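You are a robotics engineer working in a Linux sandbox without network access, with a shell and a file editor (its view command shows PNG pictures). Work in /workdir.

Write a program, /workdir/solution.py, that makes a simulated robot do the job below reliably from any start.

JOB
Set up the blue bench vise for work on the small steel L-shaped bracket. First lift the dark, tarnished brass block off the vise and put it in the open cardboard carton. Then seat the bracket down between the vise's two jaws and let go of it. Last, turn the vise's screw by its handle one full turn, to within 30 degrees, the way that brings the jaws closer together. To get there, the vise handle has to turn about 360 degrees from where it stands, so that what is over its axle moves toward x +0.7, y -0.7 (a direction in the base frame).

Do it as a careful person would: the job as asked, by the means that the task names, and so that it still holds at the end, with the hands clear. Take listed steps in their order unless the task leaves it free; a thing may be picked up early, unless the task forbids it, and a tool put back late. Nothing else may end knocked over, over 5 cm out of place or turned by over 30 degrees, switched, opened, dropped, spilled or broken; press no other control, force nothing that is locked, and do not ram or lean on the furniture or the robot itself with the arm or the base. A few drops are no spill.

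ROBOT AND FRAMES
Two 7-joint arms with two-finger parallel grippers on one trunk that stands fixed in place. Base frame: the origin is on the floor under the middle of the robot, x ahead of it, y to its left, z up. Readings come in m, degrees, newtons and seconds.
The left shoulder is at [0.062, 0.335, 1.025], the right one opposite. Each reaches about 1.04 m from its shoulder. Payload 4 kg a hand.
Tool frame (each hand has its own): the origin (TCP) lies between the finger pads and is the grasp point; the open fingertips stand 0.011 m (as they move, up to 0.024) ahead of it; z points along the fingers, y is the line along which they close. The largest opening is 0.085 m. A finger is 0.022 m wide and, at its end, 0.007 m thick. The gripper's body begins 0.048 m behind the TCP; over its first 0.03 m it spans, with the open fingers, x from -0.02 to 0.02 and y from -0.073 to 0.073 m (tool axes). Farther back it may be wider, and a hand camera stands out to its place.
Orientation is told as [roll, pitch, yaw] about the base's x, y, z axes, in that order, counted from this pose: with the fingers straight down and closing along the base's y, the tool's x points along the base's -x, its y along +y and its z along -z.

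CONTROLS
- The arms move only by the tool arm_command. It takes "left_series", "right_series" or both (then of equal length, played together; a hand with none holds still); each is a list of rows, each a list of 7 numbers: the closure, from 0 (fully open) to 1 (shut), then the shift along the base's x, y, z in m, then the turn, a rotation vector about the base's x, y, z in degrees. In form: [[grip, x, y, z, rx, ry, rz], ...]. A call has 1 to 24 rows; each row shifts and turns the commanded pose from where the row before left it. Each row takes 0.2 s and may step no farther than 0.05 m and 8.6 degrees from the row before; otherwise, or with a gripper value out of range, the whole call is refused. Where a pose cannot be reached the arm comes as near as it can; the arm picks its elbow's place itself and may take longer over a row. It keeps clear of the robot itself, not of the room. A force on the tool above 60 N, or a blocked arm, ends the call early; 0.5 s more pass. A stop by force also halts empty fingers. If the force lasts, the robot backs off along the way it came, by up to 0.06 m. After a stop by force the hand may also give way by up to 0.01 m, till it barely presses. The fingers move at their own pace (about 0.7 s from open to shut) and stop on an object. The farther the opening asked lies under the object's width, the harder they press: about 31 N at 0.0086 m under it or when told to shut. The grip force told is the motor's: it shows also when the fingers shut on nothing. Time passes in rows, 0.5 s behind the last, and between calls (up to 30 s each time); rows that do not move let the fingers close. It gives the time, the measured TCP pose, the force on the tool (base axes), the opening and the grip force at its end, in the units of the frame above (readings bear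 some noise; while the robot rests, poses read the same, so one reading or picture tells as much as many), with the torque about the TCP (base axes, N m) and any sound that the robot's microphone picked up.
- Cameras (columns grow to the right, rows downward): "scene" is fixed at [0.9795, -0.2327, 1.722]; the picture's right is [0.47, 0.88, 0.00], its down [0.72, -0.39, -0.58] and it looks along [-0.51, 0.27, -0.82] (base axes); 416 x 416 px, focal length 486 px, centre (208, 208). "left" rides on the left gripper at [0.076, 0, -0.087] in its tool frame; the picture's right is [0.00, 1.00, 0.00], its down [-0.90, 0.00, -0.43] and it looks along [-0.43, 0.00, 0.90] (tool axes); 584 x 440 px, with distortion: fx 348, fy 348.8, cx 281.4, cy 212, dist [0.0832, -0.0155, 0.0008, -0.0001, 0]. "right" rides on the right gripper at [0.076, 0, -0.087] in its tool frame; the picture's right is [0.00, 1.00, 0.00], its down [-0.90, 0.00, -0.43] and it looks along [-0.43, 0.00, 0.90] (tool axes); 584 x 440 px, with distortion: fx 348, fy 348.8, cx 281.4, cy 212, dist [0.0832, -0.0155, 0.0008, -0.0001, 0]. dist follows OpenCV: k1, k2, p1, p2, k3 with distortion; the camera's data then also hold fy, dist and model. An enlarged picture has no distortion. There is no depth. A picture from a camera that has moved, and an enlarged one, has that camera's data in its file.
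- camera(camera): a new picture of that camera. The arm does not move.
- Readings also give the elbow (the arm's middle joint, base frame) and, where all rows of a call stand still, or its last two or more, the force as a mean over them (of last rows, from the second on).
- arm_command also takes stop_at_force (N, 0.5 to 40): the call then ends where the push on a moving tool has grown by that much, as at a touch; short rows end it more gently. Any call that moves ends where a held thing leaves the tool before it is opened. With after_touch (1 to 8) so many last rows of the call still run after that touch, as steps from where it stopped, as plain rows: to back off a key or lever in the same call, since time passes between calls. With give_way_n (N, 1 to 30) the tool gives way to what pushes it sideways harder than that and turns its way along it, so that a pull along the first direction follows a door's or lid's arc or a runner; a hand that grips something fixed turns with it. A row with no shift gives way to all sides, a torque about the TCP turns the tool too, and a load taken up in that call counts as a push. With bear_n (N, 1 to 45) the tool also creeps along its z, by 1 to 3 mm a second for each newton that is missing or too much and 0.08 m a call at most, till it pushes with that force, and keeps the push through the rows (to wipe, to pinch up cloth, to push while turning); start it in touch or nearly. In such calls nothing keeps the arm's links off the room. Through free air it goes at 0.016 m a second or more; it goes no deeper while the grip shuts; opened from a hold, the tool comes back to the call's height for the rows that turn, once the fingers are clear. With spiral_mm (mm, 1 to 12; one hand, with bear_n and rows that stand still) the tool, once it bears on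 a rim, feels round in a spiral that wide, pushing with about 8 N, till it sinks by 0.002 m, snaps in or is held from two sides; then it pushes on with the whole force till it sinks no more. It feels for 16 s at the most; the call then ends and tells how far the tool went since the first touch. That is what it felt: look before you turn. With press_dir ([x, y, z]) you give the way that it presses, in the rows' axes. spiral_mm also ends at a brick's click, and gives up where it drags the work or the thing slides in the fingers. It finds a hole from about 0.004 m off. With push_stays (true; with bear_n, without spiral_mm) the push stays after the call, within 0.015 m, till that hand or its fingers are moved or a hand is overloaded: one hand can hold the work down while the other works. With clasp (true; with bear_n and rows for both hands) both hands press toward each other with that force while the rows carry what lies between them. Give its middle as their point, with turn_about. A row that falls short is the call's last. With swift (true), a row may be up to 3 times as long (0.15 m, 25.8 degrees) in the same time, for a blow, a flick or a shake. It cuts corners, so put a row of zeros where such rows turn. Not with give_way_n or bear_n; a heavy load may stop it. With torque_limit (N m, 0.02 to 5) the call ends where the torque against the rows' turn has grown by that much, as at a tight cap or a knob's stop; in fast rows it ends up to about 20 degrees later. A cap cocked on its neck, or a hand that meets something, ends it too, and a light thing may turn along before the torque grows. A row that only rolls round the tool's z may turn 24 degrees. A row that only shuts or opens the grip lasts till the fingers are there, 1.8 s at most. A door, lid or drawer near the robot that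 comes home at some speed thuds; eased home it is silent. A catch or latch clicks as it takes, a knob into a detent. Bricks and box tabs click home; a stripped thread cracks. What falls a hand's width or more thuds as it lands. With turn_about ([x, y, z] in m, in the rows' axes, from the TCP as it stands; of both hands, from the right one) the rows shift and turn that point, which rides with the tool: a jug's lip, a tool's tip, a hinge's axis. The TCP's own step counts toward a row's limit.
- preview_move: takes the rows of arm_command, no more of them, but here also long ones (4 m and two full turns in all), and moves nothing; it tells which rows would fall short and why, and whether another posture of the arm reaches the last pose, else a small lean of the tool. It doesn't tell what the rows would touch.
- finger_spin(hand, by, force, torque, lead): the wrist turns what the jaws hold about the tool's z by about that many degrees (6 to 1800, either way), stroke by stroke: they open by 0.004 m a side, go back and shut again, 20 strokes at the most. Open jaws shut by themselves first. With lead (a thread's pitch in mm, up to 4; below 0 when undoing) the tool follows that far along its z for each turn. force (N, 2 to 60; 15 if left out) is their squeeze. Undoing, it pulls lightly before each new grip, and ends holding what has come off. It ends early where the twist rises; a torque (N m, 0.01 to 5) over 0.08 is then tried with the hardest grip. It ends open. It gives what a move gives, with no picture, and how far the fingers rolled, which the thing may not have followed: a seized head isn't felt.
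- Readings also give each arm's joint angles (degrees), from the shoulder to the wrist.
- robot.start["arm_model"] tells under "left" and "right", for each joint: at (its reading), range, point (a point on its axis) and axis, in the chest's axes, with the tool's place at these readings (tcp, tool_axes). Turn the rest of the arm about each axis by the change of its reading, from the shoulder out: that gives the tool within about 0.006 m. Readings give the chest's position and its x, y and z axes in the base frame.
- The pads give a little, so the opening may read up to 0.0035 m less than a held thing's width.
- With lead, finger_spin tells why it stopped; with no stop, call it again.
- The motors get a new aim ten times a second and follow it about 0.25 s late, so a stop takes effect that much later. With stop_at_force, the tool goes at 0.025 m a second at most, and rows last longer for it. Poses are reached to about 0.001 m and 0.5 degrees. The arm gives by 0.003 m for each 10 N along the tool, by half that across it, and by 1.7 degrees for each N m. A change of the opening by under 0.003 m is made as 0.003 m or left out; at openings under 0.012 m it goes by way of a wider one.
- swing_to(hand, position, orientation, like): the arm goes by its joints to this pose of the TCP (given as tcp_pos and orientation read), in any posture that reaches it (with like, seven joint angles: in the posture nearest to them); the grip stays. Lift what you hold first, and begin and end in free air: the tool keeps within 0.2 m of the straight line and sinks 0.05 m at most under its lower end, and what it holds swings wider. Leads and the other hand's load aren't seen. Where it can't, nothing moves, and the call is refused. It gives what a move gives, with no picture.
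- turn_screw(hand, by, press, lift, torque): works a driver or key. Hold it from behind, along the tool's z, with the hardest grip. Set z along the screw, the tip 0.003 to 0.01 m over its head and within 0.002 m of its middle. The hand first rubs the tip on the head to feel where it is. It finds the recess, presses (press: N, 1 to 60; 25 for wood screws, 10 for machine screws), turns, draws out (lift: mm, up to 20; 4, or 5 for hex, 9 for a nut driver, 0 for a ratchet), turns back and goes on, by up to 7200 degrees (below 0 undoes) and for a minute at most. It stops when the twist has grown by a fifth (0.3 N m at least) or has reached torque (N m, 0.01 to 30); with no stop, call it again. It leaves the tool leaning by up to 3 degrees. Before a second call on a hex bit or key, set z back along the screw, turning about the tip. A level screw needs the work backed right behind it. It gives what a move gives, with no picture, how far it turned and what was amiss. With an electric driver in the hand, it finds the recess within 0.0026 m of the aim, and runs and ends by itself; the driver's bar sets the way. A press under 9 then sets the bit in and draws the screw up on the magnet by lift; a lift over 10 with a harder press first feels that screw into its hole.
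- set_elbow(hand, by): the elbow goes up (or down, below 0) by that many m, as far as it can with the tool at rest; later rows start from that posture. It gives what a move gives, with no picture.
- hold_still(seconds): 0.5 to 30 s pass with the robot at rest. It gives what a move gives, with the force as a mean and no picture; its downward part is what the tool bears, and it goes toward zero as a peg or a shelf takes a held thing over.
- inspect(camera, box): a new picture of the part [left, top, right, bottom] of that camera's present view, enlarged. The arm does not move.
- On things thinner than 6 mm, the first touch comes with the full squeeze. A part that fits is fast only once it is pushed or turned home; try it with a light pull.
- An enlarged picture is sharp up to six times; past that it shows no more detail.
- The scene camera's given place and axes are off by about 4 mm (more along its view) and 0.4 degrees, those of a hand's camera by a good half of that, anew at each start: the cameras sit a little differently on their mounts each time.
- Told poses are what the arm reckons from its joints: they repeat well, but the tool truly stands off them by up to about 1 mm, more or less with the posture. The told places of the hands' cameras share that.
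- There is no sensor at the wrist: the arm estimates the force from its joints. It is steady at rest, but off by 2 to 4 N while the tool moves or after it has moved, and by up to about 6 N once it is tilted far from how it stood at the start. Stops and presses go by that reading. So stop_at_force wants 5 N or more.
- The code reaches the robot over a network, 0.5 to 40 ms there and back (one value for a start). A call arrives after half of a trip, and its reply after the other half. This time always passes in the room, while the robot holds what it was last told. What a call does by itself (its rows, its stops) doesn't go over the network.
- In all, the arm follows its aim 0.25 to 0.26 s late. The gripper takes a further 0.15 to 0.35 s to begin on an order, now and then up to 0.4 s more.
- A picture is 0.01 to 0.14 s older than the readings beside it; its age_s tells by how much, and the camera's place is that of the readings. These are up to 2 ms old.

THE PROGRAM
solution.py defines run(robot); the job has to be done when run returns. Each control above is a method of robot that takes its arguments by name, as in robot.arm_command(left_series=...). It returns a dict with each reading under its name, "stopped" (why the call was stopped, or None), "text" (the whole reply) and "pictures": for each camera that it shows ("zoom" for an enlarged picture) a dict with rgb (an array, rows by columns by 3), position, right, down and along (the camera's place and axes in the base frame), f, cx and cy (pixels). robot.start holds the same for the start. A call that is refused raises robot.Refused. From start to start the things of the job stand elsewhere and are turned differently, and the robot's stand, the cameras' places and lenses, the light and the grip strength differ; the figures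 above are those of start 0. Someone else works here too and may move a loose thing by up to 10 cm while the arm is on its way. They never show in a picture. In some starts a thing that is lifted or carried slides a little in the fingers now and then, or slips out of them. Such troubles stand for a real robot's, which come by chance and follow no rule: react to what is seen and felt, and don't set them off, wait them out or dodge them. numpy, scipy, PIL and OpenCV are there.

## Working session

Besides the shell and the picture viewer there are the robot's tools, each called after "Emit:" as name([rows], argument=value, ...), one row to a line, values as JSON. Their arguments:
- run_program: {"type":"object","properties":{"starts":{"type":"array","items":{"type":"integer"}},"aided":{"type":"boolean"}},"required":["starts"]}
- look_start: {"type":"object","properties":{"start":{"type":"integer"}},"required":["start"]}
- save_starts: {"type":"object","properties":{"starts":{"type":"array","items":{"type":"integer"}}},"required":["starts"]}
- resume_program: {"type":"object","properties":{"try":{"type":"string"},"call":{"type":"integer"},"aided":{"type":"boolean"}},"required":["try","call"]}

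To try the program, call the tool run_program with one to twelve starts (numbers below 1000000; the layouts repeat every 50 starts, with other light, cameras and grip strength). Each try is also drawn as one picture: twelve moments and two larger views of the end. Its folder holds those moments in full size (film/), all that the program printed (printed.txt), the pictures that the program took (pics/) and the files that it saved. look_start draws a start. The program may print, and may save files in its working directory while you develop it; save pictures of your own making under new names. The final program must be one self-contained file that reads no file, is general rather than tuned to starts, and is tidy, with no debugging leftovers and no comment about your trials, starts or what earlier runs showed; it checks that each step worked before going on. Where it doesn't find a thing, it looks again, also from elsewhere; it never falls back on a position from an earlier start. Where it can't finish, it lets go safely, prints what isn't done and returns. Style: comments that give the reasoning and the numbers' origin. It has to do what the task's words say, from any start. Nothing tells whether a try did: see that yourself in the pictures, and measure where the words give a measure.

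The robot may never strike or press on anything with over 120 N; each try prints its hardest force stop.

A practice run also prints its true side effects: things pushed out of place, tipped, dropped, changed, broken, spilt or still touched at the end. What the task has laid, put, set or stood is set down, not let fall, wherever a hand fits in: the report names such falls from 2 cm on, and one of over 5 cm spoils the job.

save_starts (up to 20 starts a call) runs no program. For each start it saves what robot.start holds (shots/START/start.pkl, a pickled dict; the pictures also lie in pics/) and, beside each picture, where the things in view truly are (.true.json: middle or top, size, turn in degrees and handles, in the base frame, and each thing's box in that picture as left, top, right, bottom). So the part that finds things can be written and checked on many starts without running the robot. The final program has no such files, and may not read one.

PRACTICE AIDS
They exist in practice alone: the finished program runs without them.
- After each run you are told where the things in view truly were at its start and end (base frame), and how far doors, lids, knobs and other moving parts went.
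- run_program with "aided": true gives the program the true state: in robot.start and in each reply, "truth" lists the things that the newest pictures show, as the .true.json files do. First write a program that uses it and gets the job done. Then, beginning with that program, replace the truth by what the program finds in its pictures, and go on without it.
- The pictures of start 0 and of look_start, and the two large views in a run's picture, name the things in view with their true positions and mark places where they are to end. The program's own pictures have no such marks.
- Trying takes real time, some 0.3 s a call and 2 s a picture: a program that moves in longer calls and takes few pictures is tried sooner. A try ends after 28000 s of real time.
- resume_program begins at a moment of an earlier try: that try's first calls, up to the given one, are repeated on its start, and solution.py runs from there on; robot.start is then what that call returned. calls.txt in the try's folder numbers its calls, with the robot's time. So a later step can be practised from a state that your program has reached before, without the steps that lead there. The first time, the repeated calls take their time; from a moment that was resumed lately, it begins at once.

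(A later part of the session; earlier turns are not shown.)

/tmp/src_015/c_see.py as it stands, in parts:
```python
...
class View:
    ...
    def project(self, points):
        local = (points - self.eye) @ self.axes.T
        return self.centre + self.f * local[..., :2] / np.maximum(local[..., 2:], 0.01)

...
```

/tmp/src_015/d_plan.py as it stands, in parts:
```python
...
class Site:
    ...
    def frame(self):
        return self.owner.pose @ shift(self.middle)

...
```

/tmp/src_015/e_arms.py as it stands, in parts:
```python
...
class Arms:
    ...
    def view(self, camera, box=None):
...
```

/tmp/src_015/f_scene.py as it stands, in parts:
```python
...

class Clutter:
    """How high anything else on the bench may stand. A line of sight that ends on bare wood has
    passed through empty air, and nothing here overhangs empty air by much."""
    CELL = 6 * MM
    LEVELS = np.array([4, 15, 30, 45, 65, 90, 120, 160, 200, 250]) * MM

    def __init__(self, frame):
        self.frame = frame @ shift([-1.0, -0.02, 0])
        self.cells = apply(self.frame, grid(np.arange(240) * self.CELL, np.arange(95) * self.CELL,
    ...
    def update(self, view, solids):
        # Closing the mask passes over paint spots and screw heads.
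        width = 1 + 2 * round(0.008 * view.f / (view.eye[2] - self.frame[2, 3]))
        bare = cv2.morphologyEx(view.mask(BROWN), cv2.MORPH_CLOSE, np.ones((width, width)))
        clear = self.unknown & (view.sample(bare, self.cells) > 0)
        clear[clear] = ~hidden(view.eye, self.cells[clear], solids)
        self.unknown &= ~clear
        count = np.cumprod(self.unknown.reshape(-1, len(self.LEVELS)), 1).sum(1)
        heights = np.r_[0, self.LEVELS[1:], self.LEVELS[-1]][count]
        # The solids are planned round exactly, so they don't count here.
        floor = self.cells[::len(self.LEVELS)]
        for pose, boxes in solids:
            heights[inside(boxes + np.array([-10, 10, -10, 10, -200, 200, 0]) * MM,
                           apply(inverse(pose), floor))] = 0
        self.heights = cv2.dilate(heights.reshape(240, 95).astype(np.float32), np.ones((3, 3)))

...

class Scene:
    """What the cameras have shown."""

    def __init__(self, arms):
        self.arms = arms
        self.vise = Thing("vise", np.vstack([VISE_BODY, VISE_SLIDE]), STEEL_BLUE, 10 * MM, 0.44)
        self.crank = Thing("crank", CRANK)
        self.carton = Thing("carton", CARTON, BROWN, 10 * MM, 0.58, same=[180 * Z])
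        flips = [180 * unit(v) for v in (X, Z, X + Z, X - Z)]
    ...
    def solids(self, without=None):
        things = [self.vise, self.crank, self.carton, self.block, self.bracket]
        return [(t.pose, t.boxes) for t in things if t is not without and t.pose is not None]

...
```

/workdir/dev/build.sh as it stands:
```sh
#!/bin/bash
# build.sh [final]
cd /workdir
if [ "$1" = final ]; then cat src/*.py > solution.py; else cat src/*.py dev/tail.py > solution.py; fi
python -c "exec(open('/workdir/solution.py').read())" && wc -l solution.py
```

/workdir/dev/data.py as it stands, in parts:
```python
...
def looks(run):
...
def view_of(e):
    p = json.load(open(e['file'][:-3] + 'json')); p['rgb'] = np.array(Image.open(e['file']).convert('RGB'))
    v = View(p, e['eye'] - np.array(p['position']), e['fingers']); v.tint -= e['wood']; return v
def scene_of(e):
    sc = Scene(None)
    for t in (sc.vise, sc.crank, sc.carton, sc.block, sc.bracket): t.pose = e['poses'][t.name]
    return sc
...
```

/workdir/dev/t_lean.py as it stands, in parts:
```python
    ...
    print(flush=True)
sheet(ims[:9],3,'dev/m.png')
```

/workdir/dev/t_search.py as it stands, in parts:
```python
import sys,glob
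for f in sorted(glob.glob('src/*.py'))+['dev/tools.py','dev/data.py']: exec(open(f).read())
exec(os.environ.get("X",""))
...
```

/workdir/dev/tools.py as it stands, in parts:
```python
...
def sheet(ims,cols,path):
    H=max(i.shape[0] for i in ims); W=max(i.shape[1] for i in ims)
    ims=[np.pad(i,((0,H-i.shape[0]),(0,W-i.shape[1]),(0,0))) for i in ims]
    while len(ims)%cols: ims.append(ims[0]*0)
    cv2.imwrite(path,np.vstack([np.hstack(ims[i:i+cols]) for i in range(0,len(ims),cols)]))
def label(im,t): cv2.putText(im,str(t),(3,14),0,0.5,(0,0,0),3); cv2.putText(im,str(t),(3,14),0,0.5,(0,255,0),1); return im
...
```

```bash
cd /workdir; cat dev/data.py dev/tools.py; cat > dev/t_clut.py <<'E'
# t_clut.py run/n ... : replay the clutter map up to look n, with the present and a changed closing
import sys,glob
for f in sorted(glob.glob('src/*.py'))+['dev/tools.py','dev/data.py']: exec(open(f).read())
src=open('src/f_scene.py').read()
src=src[src.index('class Clutter'):src.index('class Scene')]
variants={'now':src,
 'min.35':src.replace("(view.eye[2] - self.frame[2, 3])","max(view.eye[2] - self.frame[2, 3], 0.35)"),
 'half':src.replace("0.008 * view.f / (view.eye[2] - self.frame[2, 3])","0.005 * view.f / max(view.eye[2] - self.frame[2, 3], 0.35)"),
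 }
ims=[]
for spec in sys.argv[1:]:
    run,n=spec.split('/')
    L=[e for e in looks('runs/'+run) if e['n']<=int(n) and e['box'] is None and e['poses']['vise'] is not None]
    views=[(view_of(e),e) for e in L]
    ref=[v for v,e in views if e['camera']=='scene'][-1]
    for name,code in variants.items():
        g=dict(globals()); exec(code,g)
        c=g['Clutter'](L[0]['poses']['vise'])
        for v,e in views:
            sc=scene_of(e); c.update(v,sc.solids(getattr(sc,e['held']) if e['held'] else None))
        floor=c.cells[::len(c.LEVELS)]
        px=ref.project(floor).astype(np.float32).reshape(240,95,2)
        img=cv2.remap(ref.rgb,cv2.resize(px,None,fx=5,fy=5),None,cv2.INTER_LINEAR)
        h=cv2.resize(c.heights,None,fx=5,fy=5,interpolation=cv2.INTER_NEAREST)
        col=cv2.applyColorMap(np.clip(h*2500,0,255).astype(np.uint8),cv2.COLORMAP_JET)[...,::-1]
        img=np.where(h[...,None]>0,img*.5+col*.5,img).astype(np.uint8)
        ims.append(label(np.ascontiguousarray(img.transpose(1,0,2)[::-1][130:,150:1000]),spec+' '+name))
sheet(ims,len(variants) if len(sys.argv)>2 else 1,'dev/m.png')
E
OMP_NUM_THREADS=1 python dev/t_clut.py 015_start173/65
```

```text
# loads a run's looks: entries with .view
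import pickle, glob, json, os, re
from PIL import Image
def true_pose(name, t):
    if name == 'vise': return shift([*t['top'][:2], 0.89]) @ turn(Z * t['yaw'])
    if name == 'carton': return shift([*t['centre'][:2], 0.89]) @ turn(Z * t['yaw'])
    if name == 'block': return shift(t['centre']) @ turn(Z * (t['yaw'] - 90))
    if name == 'bracket': return shift([*t['centre'][:2], t['foot_top_z'][0] + 0.0125]) @ turn(Z * (t['yaw'] + 180))
def looks(run):
    log = pickle.load(open(run + '/log.pkl', 'rb'))
    fs = [f for f in sorted(glob.glob(run + '/pics/*.png')) if not os.path.basename(f).startswith('000_')]
    if len(fs) != len(log): print('MISMATCH', run, len(fs), len(log))
    for e, f in zip(log, fs): e['file'] = f
    sc = Scene(None)
    class A: pass
    sc.arms = A()
    cache = run + '/wood.pkl'
    if os.path.exists(cache): W = pickle.load(open(cache, 'rb'))
    else:
        W = []
        for e in log[:len(fs)]:
            if len(e['wood']) == 3: W.append(e['wood']); continue
            e['wood'] = 0
            if not e['box']: sc.arms.view = lambda c, b: view_of(e); sc.look(e['camera'])
            W.append(sc.wood.get(e['camera'], WOOD))
        pickle.dump(W, open(cache, 'wb'))
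    for e, w in zip(log, W): e['wood'] = w
    return log[:len(fs)]
def view_of(e):
    p = json.load(open(e['file'][:-3] + 'json')); p['rgb'] = np.array(Image.open(e['file']).convert('RGB'))
    v = View(p, e['eye'] - np.array(p['position']), e['fingers']); v.tint -= e['wood']; return v
def scene_of(e):
    sc = Scene(None)
    for t in (sc.vise, sc.crank, sc.carton, sc.block, sc.bracket): t.pose = e['poses'][t.name]
    return sc
def off(th, pose, t):
    P = true_pose(th.name, t) @ th.same
    return distance(P[0], pose) / MM, np.linalg.norm(rotvec_between(P, pose), axis=1).min()
import pickle,json,glob,time,os,sys
np.set_printoptions(suppress=True,linewidth=200,precision=4)
def show(view,items,s=1.0,edges=False):
    im=cv2.resize(view.rgb[:,:,::-1],None,fx=s,fy=s,interpolation=cv2.INTER_CUBIC)
    if edges:
        yy,xx=np.nonzero(view.edge_distance.reshape(view.BINS,-1,view.size[0]).min(0)==0); im[np.minimum((yy+.5)*s,im.shape[0]-1).astype(int),np.minimum((xx+.5)*s,im.shape[1]-1).astype(int)]=(255,255,0)
    for it in items:
        o,T=it[:2]
        pts,al=o.seen(view,T); pts=pts[~hidden(view.eye,apply(T,pts),it[2] if len(it)>2 else ())]
        for q in (view.project(apply(T,pts))+.5)*s-.5: cv2.circle(im,tuple(np.round(q*16).astype(int)),14,(0,0,255),-1,cv2.LINE_AA,4)
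    return im
def sheet(ims,cols,path):
    H=max(i.shape[0] for i in ims); W=max(i.shape[1] for i in ims)
    ims=[np.pad(i,((0,H-i.shape[0]),(0,W-i.shape[1]),(0,0))) for i in ims]
    while len(ims)%cols: ims.append(ims[0]*0)
    cv2.imwrite(path,np.vstack([np.hstack(ims[i:i+cols]) for i in range(0,len(ims),cols)]))
def label(im,t): cv2.putText(im,str(t),(3,14),0,0.5,(0,0,0),3); cv2.putText(im,str(t),(3,14),0,0.5,(0,255,0),1); return im
def truth(s):
    T={}
    for c in ('scene','left','right'):
        for x in json.load(open(f'shots/{s}/pics/000_{c}.true.json'))['things']: T[x['name']]=x
    return T
def vise_true(T):
    b=T['tarnished brass manifold']; return shift([*b['centre'][:2],0.89])@turn(Z*(b['yaw']-90))
def start(s): return pickle.load(open(f'shots/{s}/start.pkl','rb'))
```

View /workdir/dev/m.png

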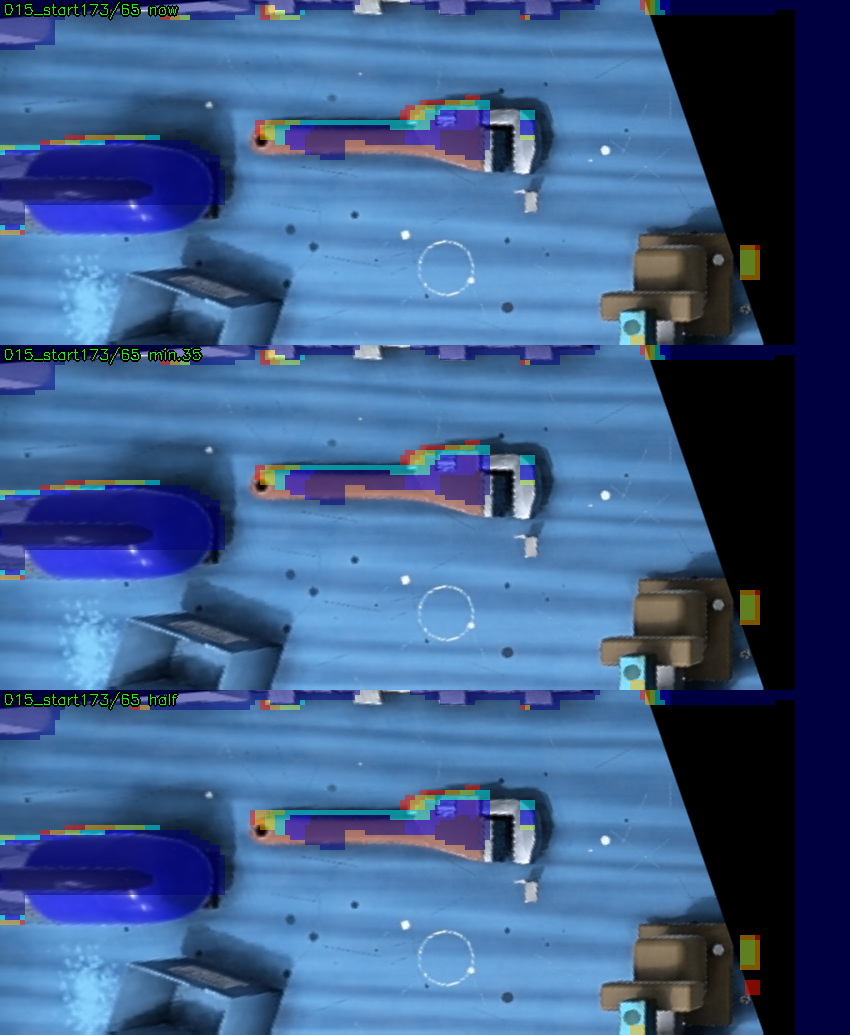

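```bash
cd /workdir; for s in 171 174 155 172; do echo == $s; grep -n -B3 -A3 'WRONG' runs/015_start$s/debug.txt | cut -c1-170; cat runs/015_start$s/printed.txt | tail -5; grep 'search block' runs/015_start$s/debug.txt | tail -2; done; grep -E 'e1\.1[0-3]' runs/015_start174/debug.txt | cut -c1-150
```

```text
== 171
51-   #49 r n1 g0.00  t104.8 p[ 589.3  248.8 1024.3] w84.6 F[0.  0.  0.8] q[ 36  58 -36  28  24  73  14] e1.25  
52-  search block in #50 right 1.1s 0.84 err [-1.4 -2.6 -6.1] [0. 0. 0.] tilt0 up [0. 0. 1.]
53-  search block in #51 right zoom 1.1s 0.97 err [-0.9 -3.7 -6.1] [ 0.   0.  -0.6] tilt0 up [0. 0. 1.]
54:  !!WRONG block right #51 7 mm 1 deg
55-  search carton in #50 right 2.7s 0.63 err [-2.5 -2.9 -2.1] [ 0.   0.  -0.4] tilt0 up [0. 0. 1.]
56-  confirm carton True 0.61 err [-1.9 -0.6 -2.1] [0.  0.  0.4] tilt0 up [0. 0. 1.]
57-   #53 r n24 g0.00  t116.0 p[ 363.6 -233.  1142.9] w84.6 F[1.9 1.3 0.6] q[-18  -4 -24  93 -11  85  -8] e1.44  
  !!MISSED bracket right #28
  !!WRONG block right #51 7 mm 1 deg
Trying again: the bracket does not lie as it seemed to.
Done: the block is in the carton, the bracket in the vise, and the screw turned.
END real 990s cpu 130s calls 136 pictures 42 robot 337.8s elbow 1.20 force 19
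  search block in #50 right 1.1s 0.84 err [-1.4 -2.6 -6.1] [0. 0. 0.] tilt0 up [0. 0. 1.]
  search block in #51 right zoom 1.1s 0.97 err [-0.9 -3.7 -6.1] [ 0.   0.  -0.6] tilt0 up [0. 0. 1.]
== 174
44-   #44 r n1 g0.00  t99.1 p[ 742.4   97.4 1022.9] w84.8 F[ 2.1  1.  -1.9] q[ 31  55 -18  32  27  66 -26] e1.27  
45-  search block in #45 right 1.0s 0.84 err [-3.6  0.4 -7.6] [0.  0.  0.8] tilt0 up [0. 0. 1.]
46-  search block in #46 right zoom 1.0s 0.95 err [-3.  -0.2 -7.6] [0.  0.  0.3] tilt0 up [0. 0. 1.]
47:  !!WRONG block right #46 8 mm 0 deg
48-  search carton in #45 right 2.7s 0.73 err [-1.2 -0.3 -3.6] [ 0.   0.  -0.8] tilt0 up [0. 0. 1.]
49-  confirm carton True 0.73 err [-2.   2.4 -3.6] [ 0.   0.  -0.9] tilt0 up [0. 0. 1.]
50-   #48 r n9 g0.00  t107.8 p[ 866.4   85.8 1027.1] w84.8 F[1.9 1.1 0.4] q[ 22  59 -21  36  27  37 -12] e1.24  
  !!WRONG block right #46 8 mm 0 deg
Done: the block is in the carton, the bracket in the vise, and the screw turned.
END real 1205s cpu 133s calls 125 pictures 31 robot 442.6s elbow 1.11 force 13
  search block in #45 right 1.0s 0.84 err [-3.6  0.4 -7.6] [0.  0.  0.8] tilt0 up [0. 0. 1.]
  search block in #46 right zoom 1.0s 0.95 err [-3.  -0.2 -7.6] [0.  0.  0.3] tilt0 up [0. 0. 1.]
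== 155
Trying again: the bracket does not lie as it seemed to.
Done: the block is in the carton, the bracket in the vise, and the screw turned.
END real 827s cpu 111s calls 101 pictures 31 robot 270.2s elbow 1.15 force 13
  search block in #47 right 1.2s 0.82 err [-0.   0.8 -4.9] [0.  0.  0.6] tilt0 up [0. 0. 1.]
  search block in #48 right zoom 1.0s 0.93 err [ 0.8  0.7 -1.9] [0.  0.  0.2] tilt0 up [0. 0. 1.]
== 172
Trying again: the fingers did not close on the bracket as planned.
Done: the block is in the carton, the bracket in the vise, and the screw turned.
END real 976s cpu 116s calls 135 pictures 34 robot 339.1s elbow 1.19 force 17
  search block in #45 right 1.2s 0.77 err [ 6.7  9.5 -1.6] [ 0.   0.  -1.3] tilt0 up [0. 0. 1.]
  search block in #46 right zoom 1.1s 0.93 err [-2.   0.  -4.6] [ 0.   0.  -0.3] tilt0 up [0. 0. 1.]
   #65 l n24 g1.00 S15 t229.9 p[835.7 183.5 976. ] w14.0 F[-0.1  4.8 -2.3] q[-19  79 -58  26 -10  72  68] e1.11  
   #72 l n11 g1.00 S7 t259.9 p[882.   94.3 925.7] w14.0 F[ 1.1  2.4 -1.7] q[-12  76 -53  38  -4  45  69] e1.13  
   #73 l n14 g1.00 S7 t262.2 p[882.3  94.6 920.4] w14.0 F[0.9 2.5 0.7] q[-12  76 -53  38  -4  45  70] e1.13 stopped in row 9 (left hand): the force on
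   #74 l n1 g0.74  t263.4 p[882.1  94.5 919.9] w22.5 F[ 0.8  2.5 -0.2] q[-12  76 -53  38  -4  45  70] e1.13  
```

```bash
cd /workdir; bash dev/build.sh final; grep -nE 'truth|pickle|open\(|DEBUG|dbg' solution.py; awk 'length>100' solution.py | wc -l; cp solution.py /tmp/final_016.py
```

```text
1601 solution.py
0
```

Emit:
run_program(starts=[35,36,37,38,39,40,41,42,43,44,45,46], aided=false)

```text
start 35: the program ran to its end; ended at 218 s after 93 calls; force stops 0; side effects: none; picture: runs/016_start35/film.png
truly, at the start (base frame, m): tarnished brass manifold middle [0.62, 0.565, 1.014], turned 90.0 degrees; empty pump carton middle [0.305, 0.584, 0.925], turned 98.0 degrees; corner brace middle [0.38, 0.695, 0.902], turned -38.0 degrees; vise handle middle [0.636, 0.469, 0.923], turned to 0.0 degrees (shut 0.0, open 2880.0)
truly, at the end (base frame, m): tarnished brass manifold middle [0.305, 0.584, 0.908], turned 8.0 degrees; empty pump carton middle [0.305, 0.584, 0.925], turned 98.0 degrees; corner brace middle [0.622, 0.565, 0.973], turned 87.0 degrees; vise jaws top [0.62, 0.565, 0.961], turned 0.0 degrees; vise handle middle [0.636, 0.469, 0.924], turned to 357.2 degrees (shut 0.0, open 2880.0); pipe wrench middle [0.28, 0.785, 0.905], turned 0.0 degrees; vise jaw middle [0.62, 0.536, 0.963], slid to 0.005 (shut 0.0, open 0.04); o-ring drawer middle [0.249, 1.02, 1.124], slid to 0.0 (shut 0.0, open 0.11)
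truly, parts that move: vise handle turns from 0 (shut) to 2880 (open) degrees: 0 at the start, 0 to 357.2 on the way, 357.2 at the end; vise jaw slides from 0 (shut) to 40 (open) mm: 0 at the start, 0 to 5 on the way, 5 at the end; o-ring drawer slides from 0 (shut) to 110 (open) mm: 0 at the start, 0 to 0 on the way, 0 at the end; brass elbow drawer slides from 0 (shut) to 110 (open) mm: 0 at the start, 0 to 0 on the way, 0 at the end; pipe nipple drawer slides from 0 (shut) to 110 (open) mm: 0 at the start, 0 to 0 on the way, 0 at the end; compression nut drawer slides from 0 (shut) to 110 (open) mm: 0 at the start, 0 to 0 on the way, 0 at the end; pipe plug drawer slides from 0 (shut) to 110 (open) mm: -0 at the start, -0 to -0 on the way, -0 at the end; rack wheel drawer slides from 0 (shut) to 110 (open) mm: 0 at the start, 0 to 0 on the way, 0 at the end
Done: the block is in the carton, the bracket in the vise, and the screw turned.

start 36: the program ran to its end; ended at 309 s after 125 calls; force stops 0; side effects: none; picture: runs/016_start36/film.png
truly, at the start (base frame, m): tarnished brass manifold middle [0.803, -0.074, 1.014], turned 45.0 degrees; empty pump carton middle [0.567, 0.253, 0.925], turned 44.0 degrees; corner brace middle [0.695, 0.23, 0.902], turned -35.0 degrees; vise jaws top [0.803, -0.074, 0.961], turned -45.0 degrees; vise handle middle [0.746, -0.153, 0.923], turned to 0.0 degrees (shut 0.0, open 2880.0)
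truly, at the end (base frame, m): empty pump carton middle [0.567, 0.253, 0.925], turned 44.0 degrees; corner brace middle [0.803, -0.076, 0.973], turned 44.0 degrees; vise jaws top [0.803, -0.074, 0.961], turned -45.0 degrees; vise handle middle [0.746, -0.153, 0.924], turned to 355.6 degrees (shut 0.0, open 2880.0); hand vacuum middle [0.392, 0.563, 0.966], turned -45.0 degrees; coin cell drawer middle [0.559, 0.813, 1.199], slid to 0.0 (shut 0.0, open 0.11); small relay drawer middle [0.559, 0.813, 1.269], slid to -0.0 (shut 0.0, open 0.11); thermostat disc drawer middle [0.487, 0.885, 1.199], slid to 0.0 (shut 0.0, open 0.11); plug fuse drawer middle [0.487, 0.885, 1.269], slid to 0.0 (shut 0.0, open 0.11); machine screw drawer middle [0.559, 0.813, 1.124], slid to 0.0 (shut 0.0, open 0.11); wood screw drawer middle [0.487, 0.885, 1.124], slid to 0.0 (shut 0.0, open 0.11); hex bolt drawer middle [0.63, 0.742, 1.124], slid to -0.0 (shut 0.0, open 0.11); wing nut drawer middle [0.559, 0.813, 1.054], slid to 0.0 (shut 0.0, open 0.11); hex nut drawer middle [0.487, 0.885, 1.054], slid to -0.0 (shut 0.0, open 0.11); cap nut drawer middle [0.63, 0.742, 1.054], slid to 0.0 (shut 0.0, open 0.11); wall anchor drawer middle [0.559, 0.813, 0.984], slid to -0.0 (shut 0.0, open 0.11)
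truly, parts that move: vise handle turns from 0 (shut) to 2880 (open) degrees: 0 at the start, 0 to 355.6 on the way, 355.6 at the end; coin cell drawer slides from 0 (shut) to 110 (open) mm: 0 at the start, 0 to 0 on the way, 0 at the end; small relay drawer slides from 0 (shut) to 110 (open) mm: -0 at the start, -0 to -0 on the way, -0 at the end; machine screw drawer slides from 0 (shut) to 110 (open) mm: 0 at the start, 0 to 0 on the way, 0 at the end; hex bolt drawer slides from 0 (shut) to 110 (open) mm: -0 at the start, -0 to -0 on the way, -0 at the end; thermostat disc drawer slides from 0 (shut) to 110 (open) mm: 0 at the start, 0 to 0 on the way, 0 at the end; plug fuse drawer slides from 0 (shut) to 110 (open) mm: 0 at the start, 0 to 0 on the way, 0 at the end; wood screw drawer slides from 0 (shut) to 110 (open) mm: 0 at the start, 0 to 0 on the way, 0 at the end
Done: the block is in the carton, the bracket in the vise, and the screw turned.

start 37: the program ran to its end; ended at 230 s after 101 calls; force stops 0; side effects: none; picture: runs/016_start37/film.png
truly, at the start (base frame, m): tarnished brass manifold middle [0.803, -0.074, 1.014], turned 45.0 degrees; empty pump carton middle [0.415, 0.323, 0.925], turned 123.0 degrees; corner brace middle [0.518, 0.221, 0.902], turned -161.0 degrees; vise jaws top [0.803, -0.074, 0.961], turned -45.0 degrees; vise handle middle [0.746, -0.153, 0.923], turned to 0.0 degrees (shut 0.0, open 2880.0); hand vacuum power button middle [0.449, 0.506, 1.042], slid to -0.0 (shut 0.0, open 0.002)
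truly, at the end (base frame, m): tarnished brass manifold middle [0.413, 0.329, 0.908], turned 33.0 degrees; empty pump carton middle [0.415, 0.323, 0.925], turned 123.0 degrees; corner brace middle [0.801, -0.074, 0.973], turned -138.0 degrees; vise jaws top [0.803, -0.074, 0.961], turned -45.0 degrees; vise handle middle [0.746, -0.153, 0.924], turned to 355.5 degrees (shut 0.0, open 2880.0); hand vacuum power button middle [0.449, 0.506, 1.042], slid to -0.0 (shut 0.0, open 0.002); hand vacuum middle [0.392, 0.563, 0.966], turned -45.0 degrees
truly, parts that move: vise handle turns from 0 (shut) to 2880 (open) degrees: 0 at the start, 0 to 355.5 on the way, 355.5 at the end; hand vacuum power button slides from 0 (shut) to 2 (open) mm: -0 at the start, -0 to -0 on the way, -0 at the end; vise jaw slides from 0 (shut) to 40 (open) mm: 0 at the start, 0 to 4.9 on the way, 4.9 at the end
Done: the block is in the carton, the bracket in the vise, and the screw turned.

start 38: the program ran to its end; ended at 218 s after 92 calls; force stops 0; side effects: none; picture: runs/016_start38/film.png
truly, at the start (base frame, m): tarnished brass manifold middle [0.803, -0.145, 1.014], turned 45.0 degrees; empty pump carton middle [0.53, 0.173, 0.925], turned -129.0 degrees; corner brace middle [0.765, -0.028, 0.902], turned 155.0 degrees; vise jaws top [0.803, -0.145, 0.961], turned -45.0 degrees; vise handle middle [0.746, -0.224, 0.923], turned to 0.0 degrees (shut 0.0, open 2880.0); hand vacuum power button middle [0.449, 0.435, 1.042], slid to -0.0 (shut 0.0, open 0.002); hand vacuum middle [0.392, 0.492, 0.966], turned -45.0 degrees
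truly, at the end (base frame, m): tarnished brass manifold middle [0.526, 0.171, 0.908], turned 47.0 degrees; empty pump carton middle [0.53, 0.174, 0.925], turned -129.0 degrees; corner brace middle [0.803, -0.142, 0.973], turned -138.0 degrees; vise jaws top [0.803, -0.145, 0.961], turned -45.0 degrees; vise handle middle [0.746, -0.224, 0.924], turned to 356.0 degrees (shut 0.0, open 2880.0); hand vacuum power button middle [0.449, 0.435, 1.042], slid to -0.0 (shut 0.0, open 0.002); hand vacuum middle [0.392, 0.492, 0.966], turned -45.0 degrees
truly, parts that move: vise handle turns from 0 (shut) to 2880 (open) degrees: 0 at the start, 0 to 356 on the way, 356 at the end; hand vacuum power button slides from 0 (shut) to 2 (open) mm: -0 at the start, -0 to -0 on the way, -0 at the end; vise jaw slides from 0 (shut) to 40 (open) mm: 0 at the start, 0 to 4.9 on the way, 4.9 at the end; rack wheel drawer slides from 0 (shut) to 110 (open) mm: 0 at the start, 0 to 0 on the way, 0 at the end
Done: the block is in the carton, the bracket in the vise, and the screw turned.

start 39: the program ran to its end; ended at 234 s after 93 calls; force stops 0; side effects: none; picture: runs/016_start39/film.png
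truly, at the start (base frame, m): tarnished brass manifold middle [0.873, -0.074, 1.014], turned 45.0 degrees; empty pump carton middle [0.739, 0.136, 0.925], turned 41.0 degrees; corner brace middle [0.829, 0.068, 0.902], turned 56.0 degrees; vise jaws top [0.873, -0.074, 0.961], turned -45.0 degrees; vise handle middle [0.817, -0.153, 0.923], turned to 0.0 degrees (shut 0.0, open 2880.0)
truly, at the end (base frame, m): tarnished brass manifold middle [0.736, 0.133, 0.908], turned 38.0 degrees; empty pump carton middle [0.739, 0.136, 0.925], turned 41.0 degrees; corner brace middle [0.873, -0.076, 0.973], turned 40.0 degrees; vise jaws top [0.873, -0.074, 0.961], turned -45.0 degrees; vise handle middle [0.817, -0.153, 0.924], turned to 356.5 degrees (shut 0.0, open 2880.0); hand vacuum middle [0.463, 0.563, 0.966], turned -45.0 degrees
truly, parts that move: vise handle turns from 0 (shut) to 2880 (open) degrees: 0 at the start, 0 to 356.5 on the way, 356.5 at the end; vise jaw slides from 0 (shut) to 40 (open) mm: 0 at the start, 0 to 5 on the way, 5 at the end; water heater dial turns from 0 (shut) to 240 (open) degrees: 120 at the start, 120 to 120 on the way, 120 at the end
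Done: the block is in the carton, the bracket in the vise, and the screw turned.

start 40: the program ran to its end; ended at 738 s after 145 calls; force stops 0; side effects: none; picture: runs/016_start40/film.png
truly, at the start (base frame, m): tarnished brass manifold middle [0.838, -0.11, 1.014], turned 45.0 degrees; empty pump carton middle [0.726, 0.104, 0.925], turned -50.0 degrees; corner brace middle [0.79, 0.018, 0.902], turned 27.0 degrees; vise jaws top [0.838, -0.11, 0.961], turned -45.0 degrees; vise handle middle [0.781, -0.189, 0.923], turned to 0.0 degrees (shut 0.0, open 2880.0); hand vacuum power button middle [0.484, 0.471, 1.042], slid to -0.0 (shut 0.0, open 0.002)
truly, at the end (base frame, m): tarnished brass manifold middle [0.724, 0.108, 0.908], turned 40.0 degrees; empty pump carton middle [0.726, 0.104, 0.925], turned -50.0 degrees; corner brace middle [0.827, 0.054, 0.902], turned 15.0 degrees; vise jaws top [0.838, -0.11, 0.961], turned -45.0 degrees; vise handle middle [0.781, -0.189, 0.923], turned to 0.0 degrees (shut 0.0, open 2880.0); hand vacuum power button middle [0.484, 0.471, 1.042], slid to -0.0 (shut 0.0, open 0.002); hand vacuum middle [0.427, 0.527, 0.966], turned -45.0 degrees
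truly, parts that move: vise handle turns from 0 (shut) to 2880 (open) degrees: 0 at the start, 0 to 0 on the way, 0 at the end; hand vacuum power button slides from 0 (shut) to 2 (open) mm: -0 at the start, -0 to -0 on the way, -0 at the end; vise jaw slides from 0 (shut) to 40 (open) mm: 0 at the start, 0 to 0 on the way, 0 at the end; aerator drawer slides from 0 (shut) to 110 (open) mm: 0 at the start, 0 to 0 on the way, 0 at the end
Trying again: the fingers did not close on the bracket as planned.
Trying again: no grasp reaches the bracket.
Trying again: no grasp reaches the bracket.
Trying again: no grasp reaches the bracket.
Trying again: no grasp reaches the bracket.
Trying again: no grasp reaches the bracket.
Trying again: no grasp reaches the bracket.
Trying again: no grasp reaches the bracket.
Trying again: no grasp reaches the bracket.
Trying again: no grasp reaches the bracket.
Trying again: no grasp reaches the bracket.
Trying again: no grasp reaches the bracket.
Trying again: no grasp reaches the bracket.
Trying again: no grasp reaches the bracket.
Trying again: no grasp reaches the bracket.
Stopped: the bracket could not be put in its place. Not done: seat the bracket in the vise; turn the screw.

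start 41: the program ran to its end; ended at 216 s after 93 calls; force stops 0; side effects: none; picture: runs/016_start41/film.png
truly, at the start (base frame, m): tarnished brass manifold middle [0.732, -0.074, 1.014], turned 45.0 degrees; empty pump carton middle [0.464, 0.256, 0.925], turned -63.0 degrees; corner brace middle [0.619, 0.063, 0.902], turned 148.0 degrees; vise jaws top [0.732, -0.074, 0.961], turned -45.0 degrees; vise handle middle [0.675, -0.153, 0.923], turned to 0.0 degrees (shut 0.0, open 2880.0); hand vacuum middle [0.321, 0.563, 0.966], turned -45.0 degrees
truly, at the end (base frame, m): tarnished brass manifold middle [0.464, 0.255, 0.908], turned 28.0 degrees; empty pump carton middle [0.464, 0.256, 0.925], turned -63.0 degrees; corner brace middle [0.731, -0.076, 0.973], turned -136.0 degrees; vise jaws top [0.732, -0.074, 0.961], turned -45.0 degrees; vise handle middle [0.675, -0.153, 0.924], turned to 357.1 degrees (shut 0.0, open 2880.0); hand vacuum middle [0.321, 0.563, 0.966], turned -45.0 degrees
truly, parts that move: vise handle turns from 0 (shut) to 2880 (open) degrees: 0 at the start, 0 to 357.1 on the way, 357.1 at the end; vise jaw slides from 0 (shut) to 40 (open) mm: 0 at the start, 0 to 5 on the way, 5 at the end; copper cap drawer slides from 0 (shut) to 110 (open) mm: -0 at the start, -0 to -0 on the way, -0 at the end; rack wheel drawer slides from 0 (shut) to 110 (open) mm: 0 at the start, 0 to 0 on the way, 0 at the end
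Done: the block is in the carton, the bracket in the vise, and the screw turned.

start 42: the program ran to its end; ended at 250 s after 109 calls; force stops 0; side effects: none; picture: runs/016_start42/film.png
truly, at the start (base frame, m): tarnished brass manifold middle [0.767, -0.11, 1.014], turned 45.0 degrees; empty pump carton middle [0.542, 0.132, 0.925], turned 157.0 degrees; corner brace middle [0.718, 0.109, 0.902], turned 156.0 degrees; vise jaws top [0.767, -0.11, 0.961], turned -45.0 degrees; vise handle middle [0.711, -0.189, 0.923], turned to 0.0 degrees (shut 0.0, open 2880.0); hand vacuum power button middle [0.413, 0.471, 1.042], slid to -0.0 (shut 0.0, open 0.002)
truly, at the end (base frame, m): tarnished brass manifold middle [0.541, 0.133, 0.908], turned 68.0 degrees; empty pump carton middle [0.542, 0.132, 0.925], turned 157.0 degrees; corner brace middle [0.768, -0.11, 0.973], turned -136.0 degrees; vise jaws top [0.767, -0.11, 0.961], turned -45.0 degrees; vise handle middle [0.711, -0.189, 0.924], turned to 357.8 degrees (shut 0.0, open 2880.0); hand vacuum power button middle [0.413, 0.471, 1.042], slid to -0.0 (shut 0.0, open 0.002); hand vacuum middle [0.357, 0.527, 0.966], turned -45.0 degrees; hex bolt drawer middle [0.595, 0.707, 1.124], slid to -0.0 (shut 0.0, open 0.11); wing nut drawer middle [0.523, 0.778, 1.054], slid to 0.0 (shut 0.0, open 0.11); hex nut drawer middle [0.452, 0.85, 1.054], slid to -0.0 (shut 0.0, open 0.11); cap nut drawer middle [0.595, 0.707, 1.054], slid to 0.0 (shut 0.0, open 0.11); wall anchor drawer middle [0.523, 0.778, 0.984], slid to -0.0 (shut 0.0, open 0.11); fender washer drawer middle [0.452, 0.85, 0.984], slid to 0.0 (shut 0.0, open 0.11); carriage bolt drawer middle [0.666, 0.635, 1.124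], slid to -0.0 (shut 0.0, open 0.11); cup hook drawer middle [0.595, 0.707, 0.984], slid to 0.0 (shut 0.0, open 0.11); flat washer drawer middle [0.666, 0.635, 1.054], slid to -0.0 (shut 0.0, open 0.11)
truly, parts that move: vise handle turns from 0 (shut) to 2880 (open) degrees: 0 at the start, 0 to 357.8 on the way, 357.8 at the end; hand vacuum power button slides from 0 (shut) to 2 (open) mm: -0 at the start, -0 to -0 on the way, -0 at the end; hex bolt drawer slides from 0 (shut) to 110 (open) mm: -0 at the start, -0 to -0 on the way, -0 at the end; cap nut drawer slides from 0 (shut) to 110 (open) mm: 0 at the start, 0 to 0 on the way, 0 at the end; wing nut drawer slides from 0 (shut) to 110 (open) mm: 0 at the start, 0 to 0 on the way, 0 at the end; carriage bolt drawer slides from 0 (shut) to 110 (open) mm: -0 at the start, -0 to -0 on the way, -0 at the end; flat washer drawer slides from 0 (shut) to 110 (open) mm: -0 at the start, -0 to -0 on the way, -0 at the end; hex nut drawer slides from 0 (shut) to 110 (open) mm: -0 at the start, -0 to -0 on the way, -0 at the end
Trying again: the bracket slipped out of the fingers.
Done: the block is in the carton, the bracket in the vise, and the screw turned.

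start 43: the program ran to its end; ended at 219 s after 91 calls; force stops 0; side effects: none; picture: runs/016_start43/film.png
truly, at the start (base frame, m): tarnished brass manifold middle [0.62, 0.565, 1.014], turned 90.0 degrees; empty pump carton middle [0.19, 0.579, 0.925], turned 1.0 degrees; corner brace middle [0.556, 0.741, 0.902], turned 22.0 degrees; vise jaws top [0.62, 0.565, 0.961], turned 0.0 degrees; vise handle middle [0.636, 0.469, 0.923], turned to 0.0 degrees (shut 0.0, open 2880.0)
truly, at the end (base frame, m): tarnished brass manifold middle [0.193, 0.579, 0.908], turned -89.0 degrees; empty pump carton middle [0.19, 0.579, 0.925], turned 1.0 degrees; corner brace middle [0.621, 0.564, 0.973], turned 88.0 degrees; vise jaws top [0.62, 0.565, 0.961], turned 0.0 degrees; vise handle middle [0.636, 0.469, 0.923], turned to 358.5 degrees (shut 0.0, open 2880.0); pipe wrench middle [0.28, 0.785, 0.905], turned 0.0 degrees; vise jaw middle [0.62, 0.536, 0.963], slid to 0.005 (shut 0.0, open 0.04); o-ring drawer middle [0.249, 1.02, 1.124], slid to 0.0 (shut 0.0, open 0.11)
truly, parts that move: vise handle turns from 0 (shut) to 2880 (open) degrees: 0 at the start, 0 to 358.5 on the way, 358.5 at the end; vise jaw slides from 0 (shut) to 40 (open) mm: 0 at the start, 0 to 5 on the way, 5 at the end; o-ring drawer slides from 0 (shut) to 110 (open) mm: 0 at the start, 0 to 0 on the way, 0 at the end; compression nut drawer slides from 0 (shut) to 110 (open) mm: 0 at the start, 0 to 0 on the way, 0 at the end; ferrule drawer slides from 0 (shut) to 110 (open) mm: 0 at the start, 0 to 0 on the way, 0 at the end; pipe plug drawer slides from 0 (shut) to 110 (open) mm: -0 at the start, -0 to -0 on the way, -0 at the end; hose barb drawer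 slides from 0 (shut) to 110 (open) mm: -0 at the start, -0 to -0 on the way, -0 at the end; hose washer drawer slides from 0 (shut) to 110 (open) mm: 0 at the start, 0 to 0 on the way, 0 at the end
Done: the block is in the carton, the bracket in the vise, and the screw turned.

start 44: the program ran to its end; ended at 224 s after 97 calls; force stops 0; side effects: none; picture: runs/016_start44/film.png
truly, at the start (base frame, m): tarnished brass manifold middle [0.62, 0.465, 1.014], turned 90.0 degrees; empty pump carton middle [0.265, 0.511, 0.925], turned 13.0 degrees; corner brace middle [0.427, 0.495, 0.902], turned -20.0 degrees; vise jaws top [0.62, 0.465, 0.961], turned 0.0 degrees; vise handle middle [0.636, 0.369, 0.923], turned to 0.0 degrees (shut 0.0, open 2880.0); vise jaw middle [0.62, 0.431, 0.963], slid to 0.0 (shut 0.0, open 0.04); pipe wrench middle [0.28, 0.685, 0.905], turned 0.0 degrees; hand vacuum power button middle [-0.041, 0.625, 1.042], slid to -0.0 (shut 0.0, open 0.002)
truly, at the end (base frame, m): tarnished brass manifold middle [0.266, 0.512, 0.908], turned -77.0 degrees; empty pump carton middle [0.265, 0.511, 0.925], turned 13.0 degrees; corner brace middle [0.62, 0.466, 0.973], turned 91.0 degrees; vise jaws top [0.62, 0.465, 0.961], turned 0.0 degrees; vise handle middle [0.636, 0.369, 0.923], turned to 359.6 degrees (shut 0.0, open 2880.0); pipe wrench middle [0.28, 0.685, 0.905], turned 0.0 degrees; o-ring drawer middle [0.249, 0.92, 1.124], slid to 0.0 (shut 0.0, open 0.11); spring clamp drawer middle [0.35, 0.92, 1.124], slid to 0.0 (shut 0.0, open 0.11); hand vacuum power button middle [-0.041, 0.625, 1.042], slid to -0.0 (shut 0.0, open 0.002); hose washer drawer middle [0.148, 0.92, 1.124], slid to 0.0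 (shut 0.0, open 0.11); compression nut drawer middle [0.249, 0.92, 1.054], slid to 0.0 (shut 0.0, open 0.11); brass elbow drawer middle [0.35, 0.92, 1.054], slid to 0.0 (shut 0.0, open 0.11); worm clamp drawer middle [0.451, 0.92, 1.124], slid to 0.0 (shut 0.0, open 0.11); ferrule drawer middle [0.148, 0.92, 1.054], slid to 0.0 (shut 0.0, open 0.11); pipe plug drawer middle [0.249, 0.92, 0.984], slid to -0.0 (shut 0.0, open 0.11); brass tee drawer middle [0.451, 0.92, 1.054], slid to -0.0 (shut 0.0, open 0.11)
truly, parts that move: vise handle turns from 0 (shut) to 2880 (open) degrees: 0 at the start, 0 to 359.7 on the way, 359.6 at the end; vise jaw slides from 0 (shut) to 40 (open) mm: 0 at the start, 0 to 5 on the way, 5 at the end; hand vacuum power button slides from 0 (shut) to 2 (open) mm: -0 at the start, -0 to -0 on the way, -0 at the end; o-ring drawer slides from 0 (shut) to 110 (open) mm: 0 at the start, 0 to 0 on the way, 0 at the end; spring clamp drawer slides from 0 (shut) to 110 (open) mm: 0 at the start, 0 to 0 on the way, 0 at the end; hose washer drawer slides from 0 (shut) to 110 (open) mm: 0 at the start, 0 to 0 on the way, 0 at the end; compression nut drawer slides from 0 (shut) to 110 (open) mm: 0 at the start, 0 to 0 on the way, 0 at the end; brass elbow drawer slides from 0 (shut) to 110 (open) mm: 0 at the start, 0 to 0 on the way, 0 at the end
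Done: the block is in the carton, the bracket in the vise, and the screw turned.

start 45: the program ran to its end; ended at 329 s after 122 calls; force stops 0; side effects: none; picture: runs/016_start45/film.png
truly, at the start (base frame, m): tarnished brass manifold middle [0.838, -0.039, 1.014], turned 45.0 degrees; empty pump carton middle [0.605, 0.245, 0.925], turned -116.0 degrees; corner brace middle [0.947, 0.153, 0.902], turned 128.0 degrees; vise jaws top [0.838, -0.039, 0.961], turned -45.0 degrees; vise handle middle [0.781, -0.118, 0.923], turned to 0.0 degrees (shut 0.0, open 2880.0)
truly, at the end (base frame, m): tarnished brass manifold middle [0.603, 0.241, 0.908], turned 62.0 degrees; empty pump carton middle [0.605, 0.244, 0.925], turned -116.0 degrees; corner brace middle [0.835, -0.039, 0.973], turned -141.0 degrees; vise jaws top [0.838, -0.039, 0.961], turned -45.0 degrees; vise handle middle [0.781, -0.118, 0.924], turned to 354.7 degrees (shut 0.0, open 2880.0)
truly, parts that move: vise handle turns from 0 (shut) to 2880 (open) degrees: 0 at the start, 0 to 354.7 on the way, 354.7 at the end; vise jaw slides from 0 (shut) to 40 (open) mm: 0 at the start, 0 to 4.9 on the way, 4.9 at the end; rack wheel drawer slides from 0 (shut) to 110 (open) mm: 0 at the start, 0 to 0 on the way, 0 at the end; tine cap drawer slides from 0 (shut) to 110 (open) mm: 0 at the start, 0 to 0 on the way, 0 at the end; aerator drawer slides from 0 (shut) to 110 (open) mm: 0 at the start, 0 to 0 on the way, 0 at the end; water heater dial turns from 0 (shut) to 240 (open) degrees: 120 at the start, 120 to 120 on the way, 120 at the end
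Done: the block is in the carton, the bracket in the vise, and the screw turned.

start 46: the program ran to its end; ended at 255 s after 111 calls; force stops 0; side effects: none; picture: runs/016_start46/film.png
truly, at the start (base frame, m): tarnished brass manifold middle [0.838, -0.11, 1.014], turned 45.0 degrees; empty pump carton middle [0.566, 0.218, 0.925], turned -87.0 degrees; corner brace middle [0.695, 0.158, 0.902], turned 106.0 degrees; vise jaws top [0.838, -0.11, 0.961], turned -45.0 degrees; vise handle middle [0.781, -0.189, 0.923], turned to 0.0 degrees (shut 0.0, open 2880.0); hand vacuum power button middle [0.484, 0.471, 1.042], slid to -0.0 (shut 0.0, open 0.002)
truly, at the end (base frame, m): tarnished brass manifold middle [0.567, 0.209, 0.908], turned 3.0 degrees; empty pump carton middle [0.566, 0.217, 0.925], turned -87.0 degrees; corner brace middle [0.835, -0.111, 0.973], turned 43.0 degrees; vise jaws top [0.838, -0.11, 0.961], turned -45.0 degrees; vise handle middle [0.781, -0.189, 0.925], turned to 353.8 degrees (shut 0.0, open 2880.0); hand vacuum power button middle [0.484, 0.471, 1.042], slid to -0.0 (shut 0.0, open 0.002); hand vacuum middle [0.427, 0.527, 0.966], turned -45.0 degrees
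truly, parts that move: vise handle turns from 0 (shut) to 2880 (open) degrees: 0 at the start, 0 to 353.8 on the way, 353.8 at the end; hand vacuum power button slides from 0 (shut) to 2 (open) mm: -0 at the start, -0 to -0 on the way, -0 at the end; vise jaw slides from 0 (shut) to 40 (open) mm: 0 at the start, 0 to 4.9 on the way, 4.9 at the end; aerator drawer slides from 0 (shut) to 110 (open) mm: 0 at the start, 0 to 0 on the way, 0 at the end; rack wheel drawer slides from 0 (shut) to 110 (open) mm: 0 at the start, 0 to 0 on the way, 0 at the end
Trying again: the bracket slipped out of the fingers.
Done: the block is in the carton, the bracket in the vise, and the screw turned.
```

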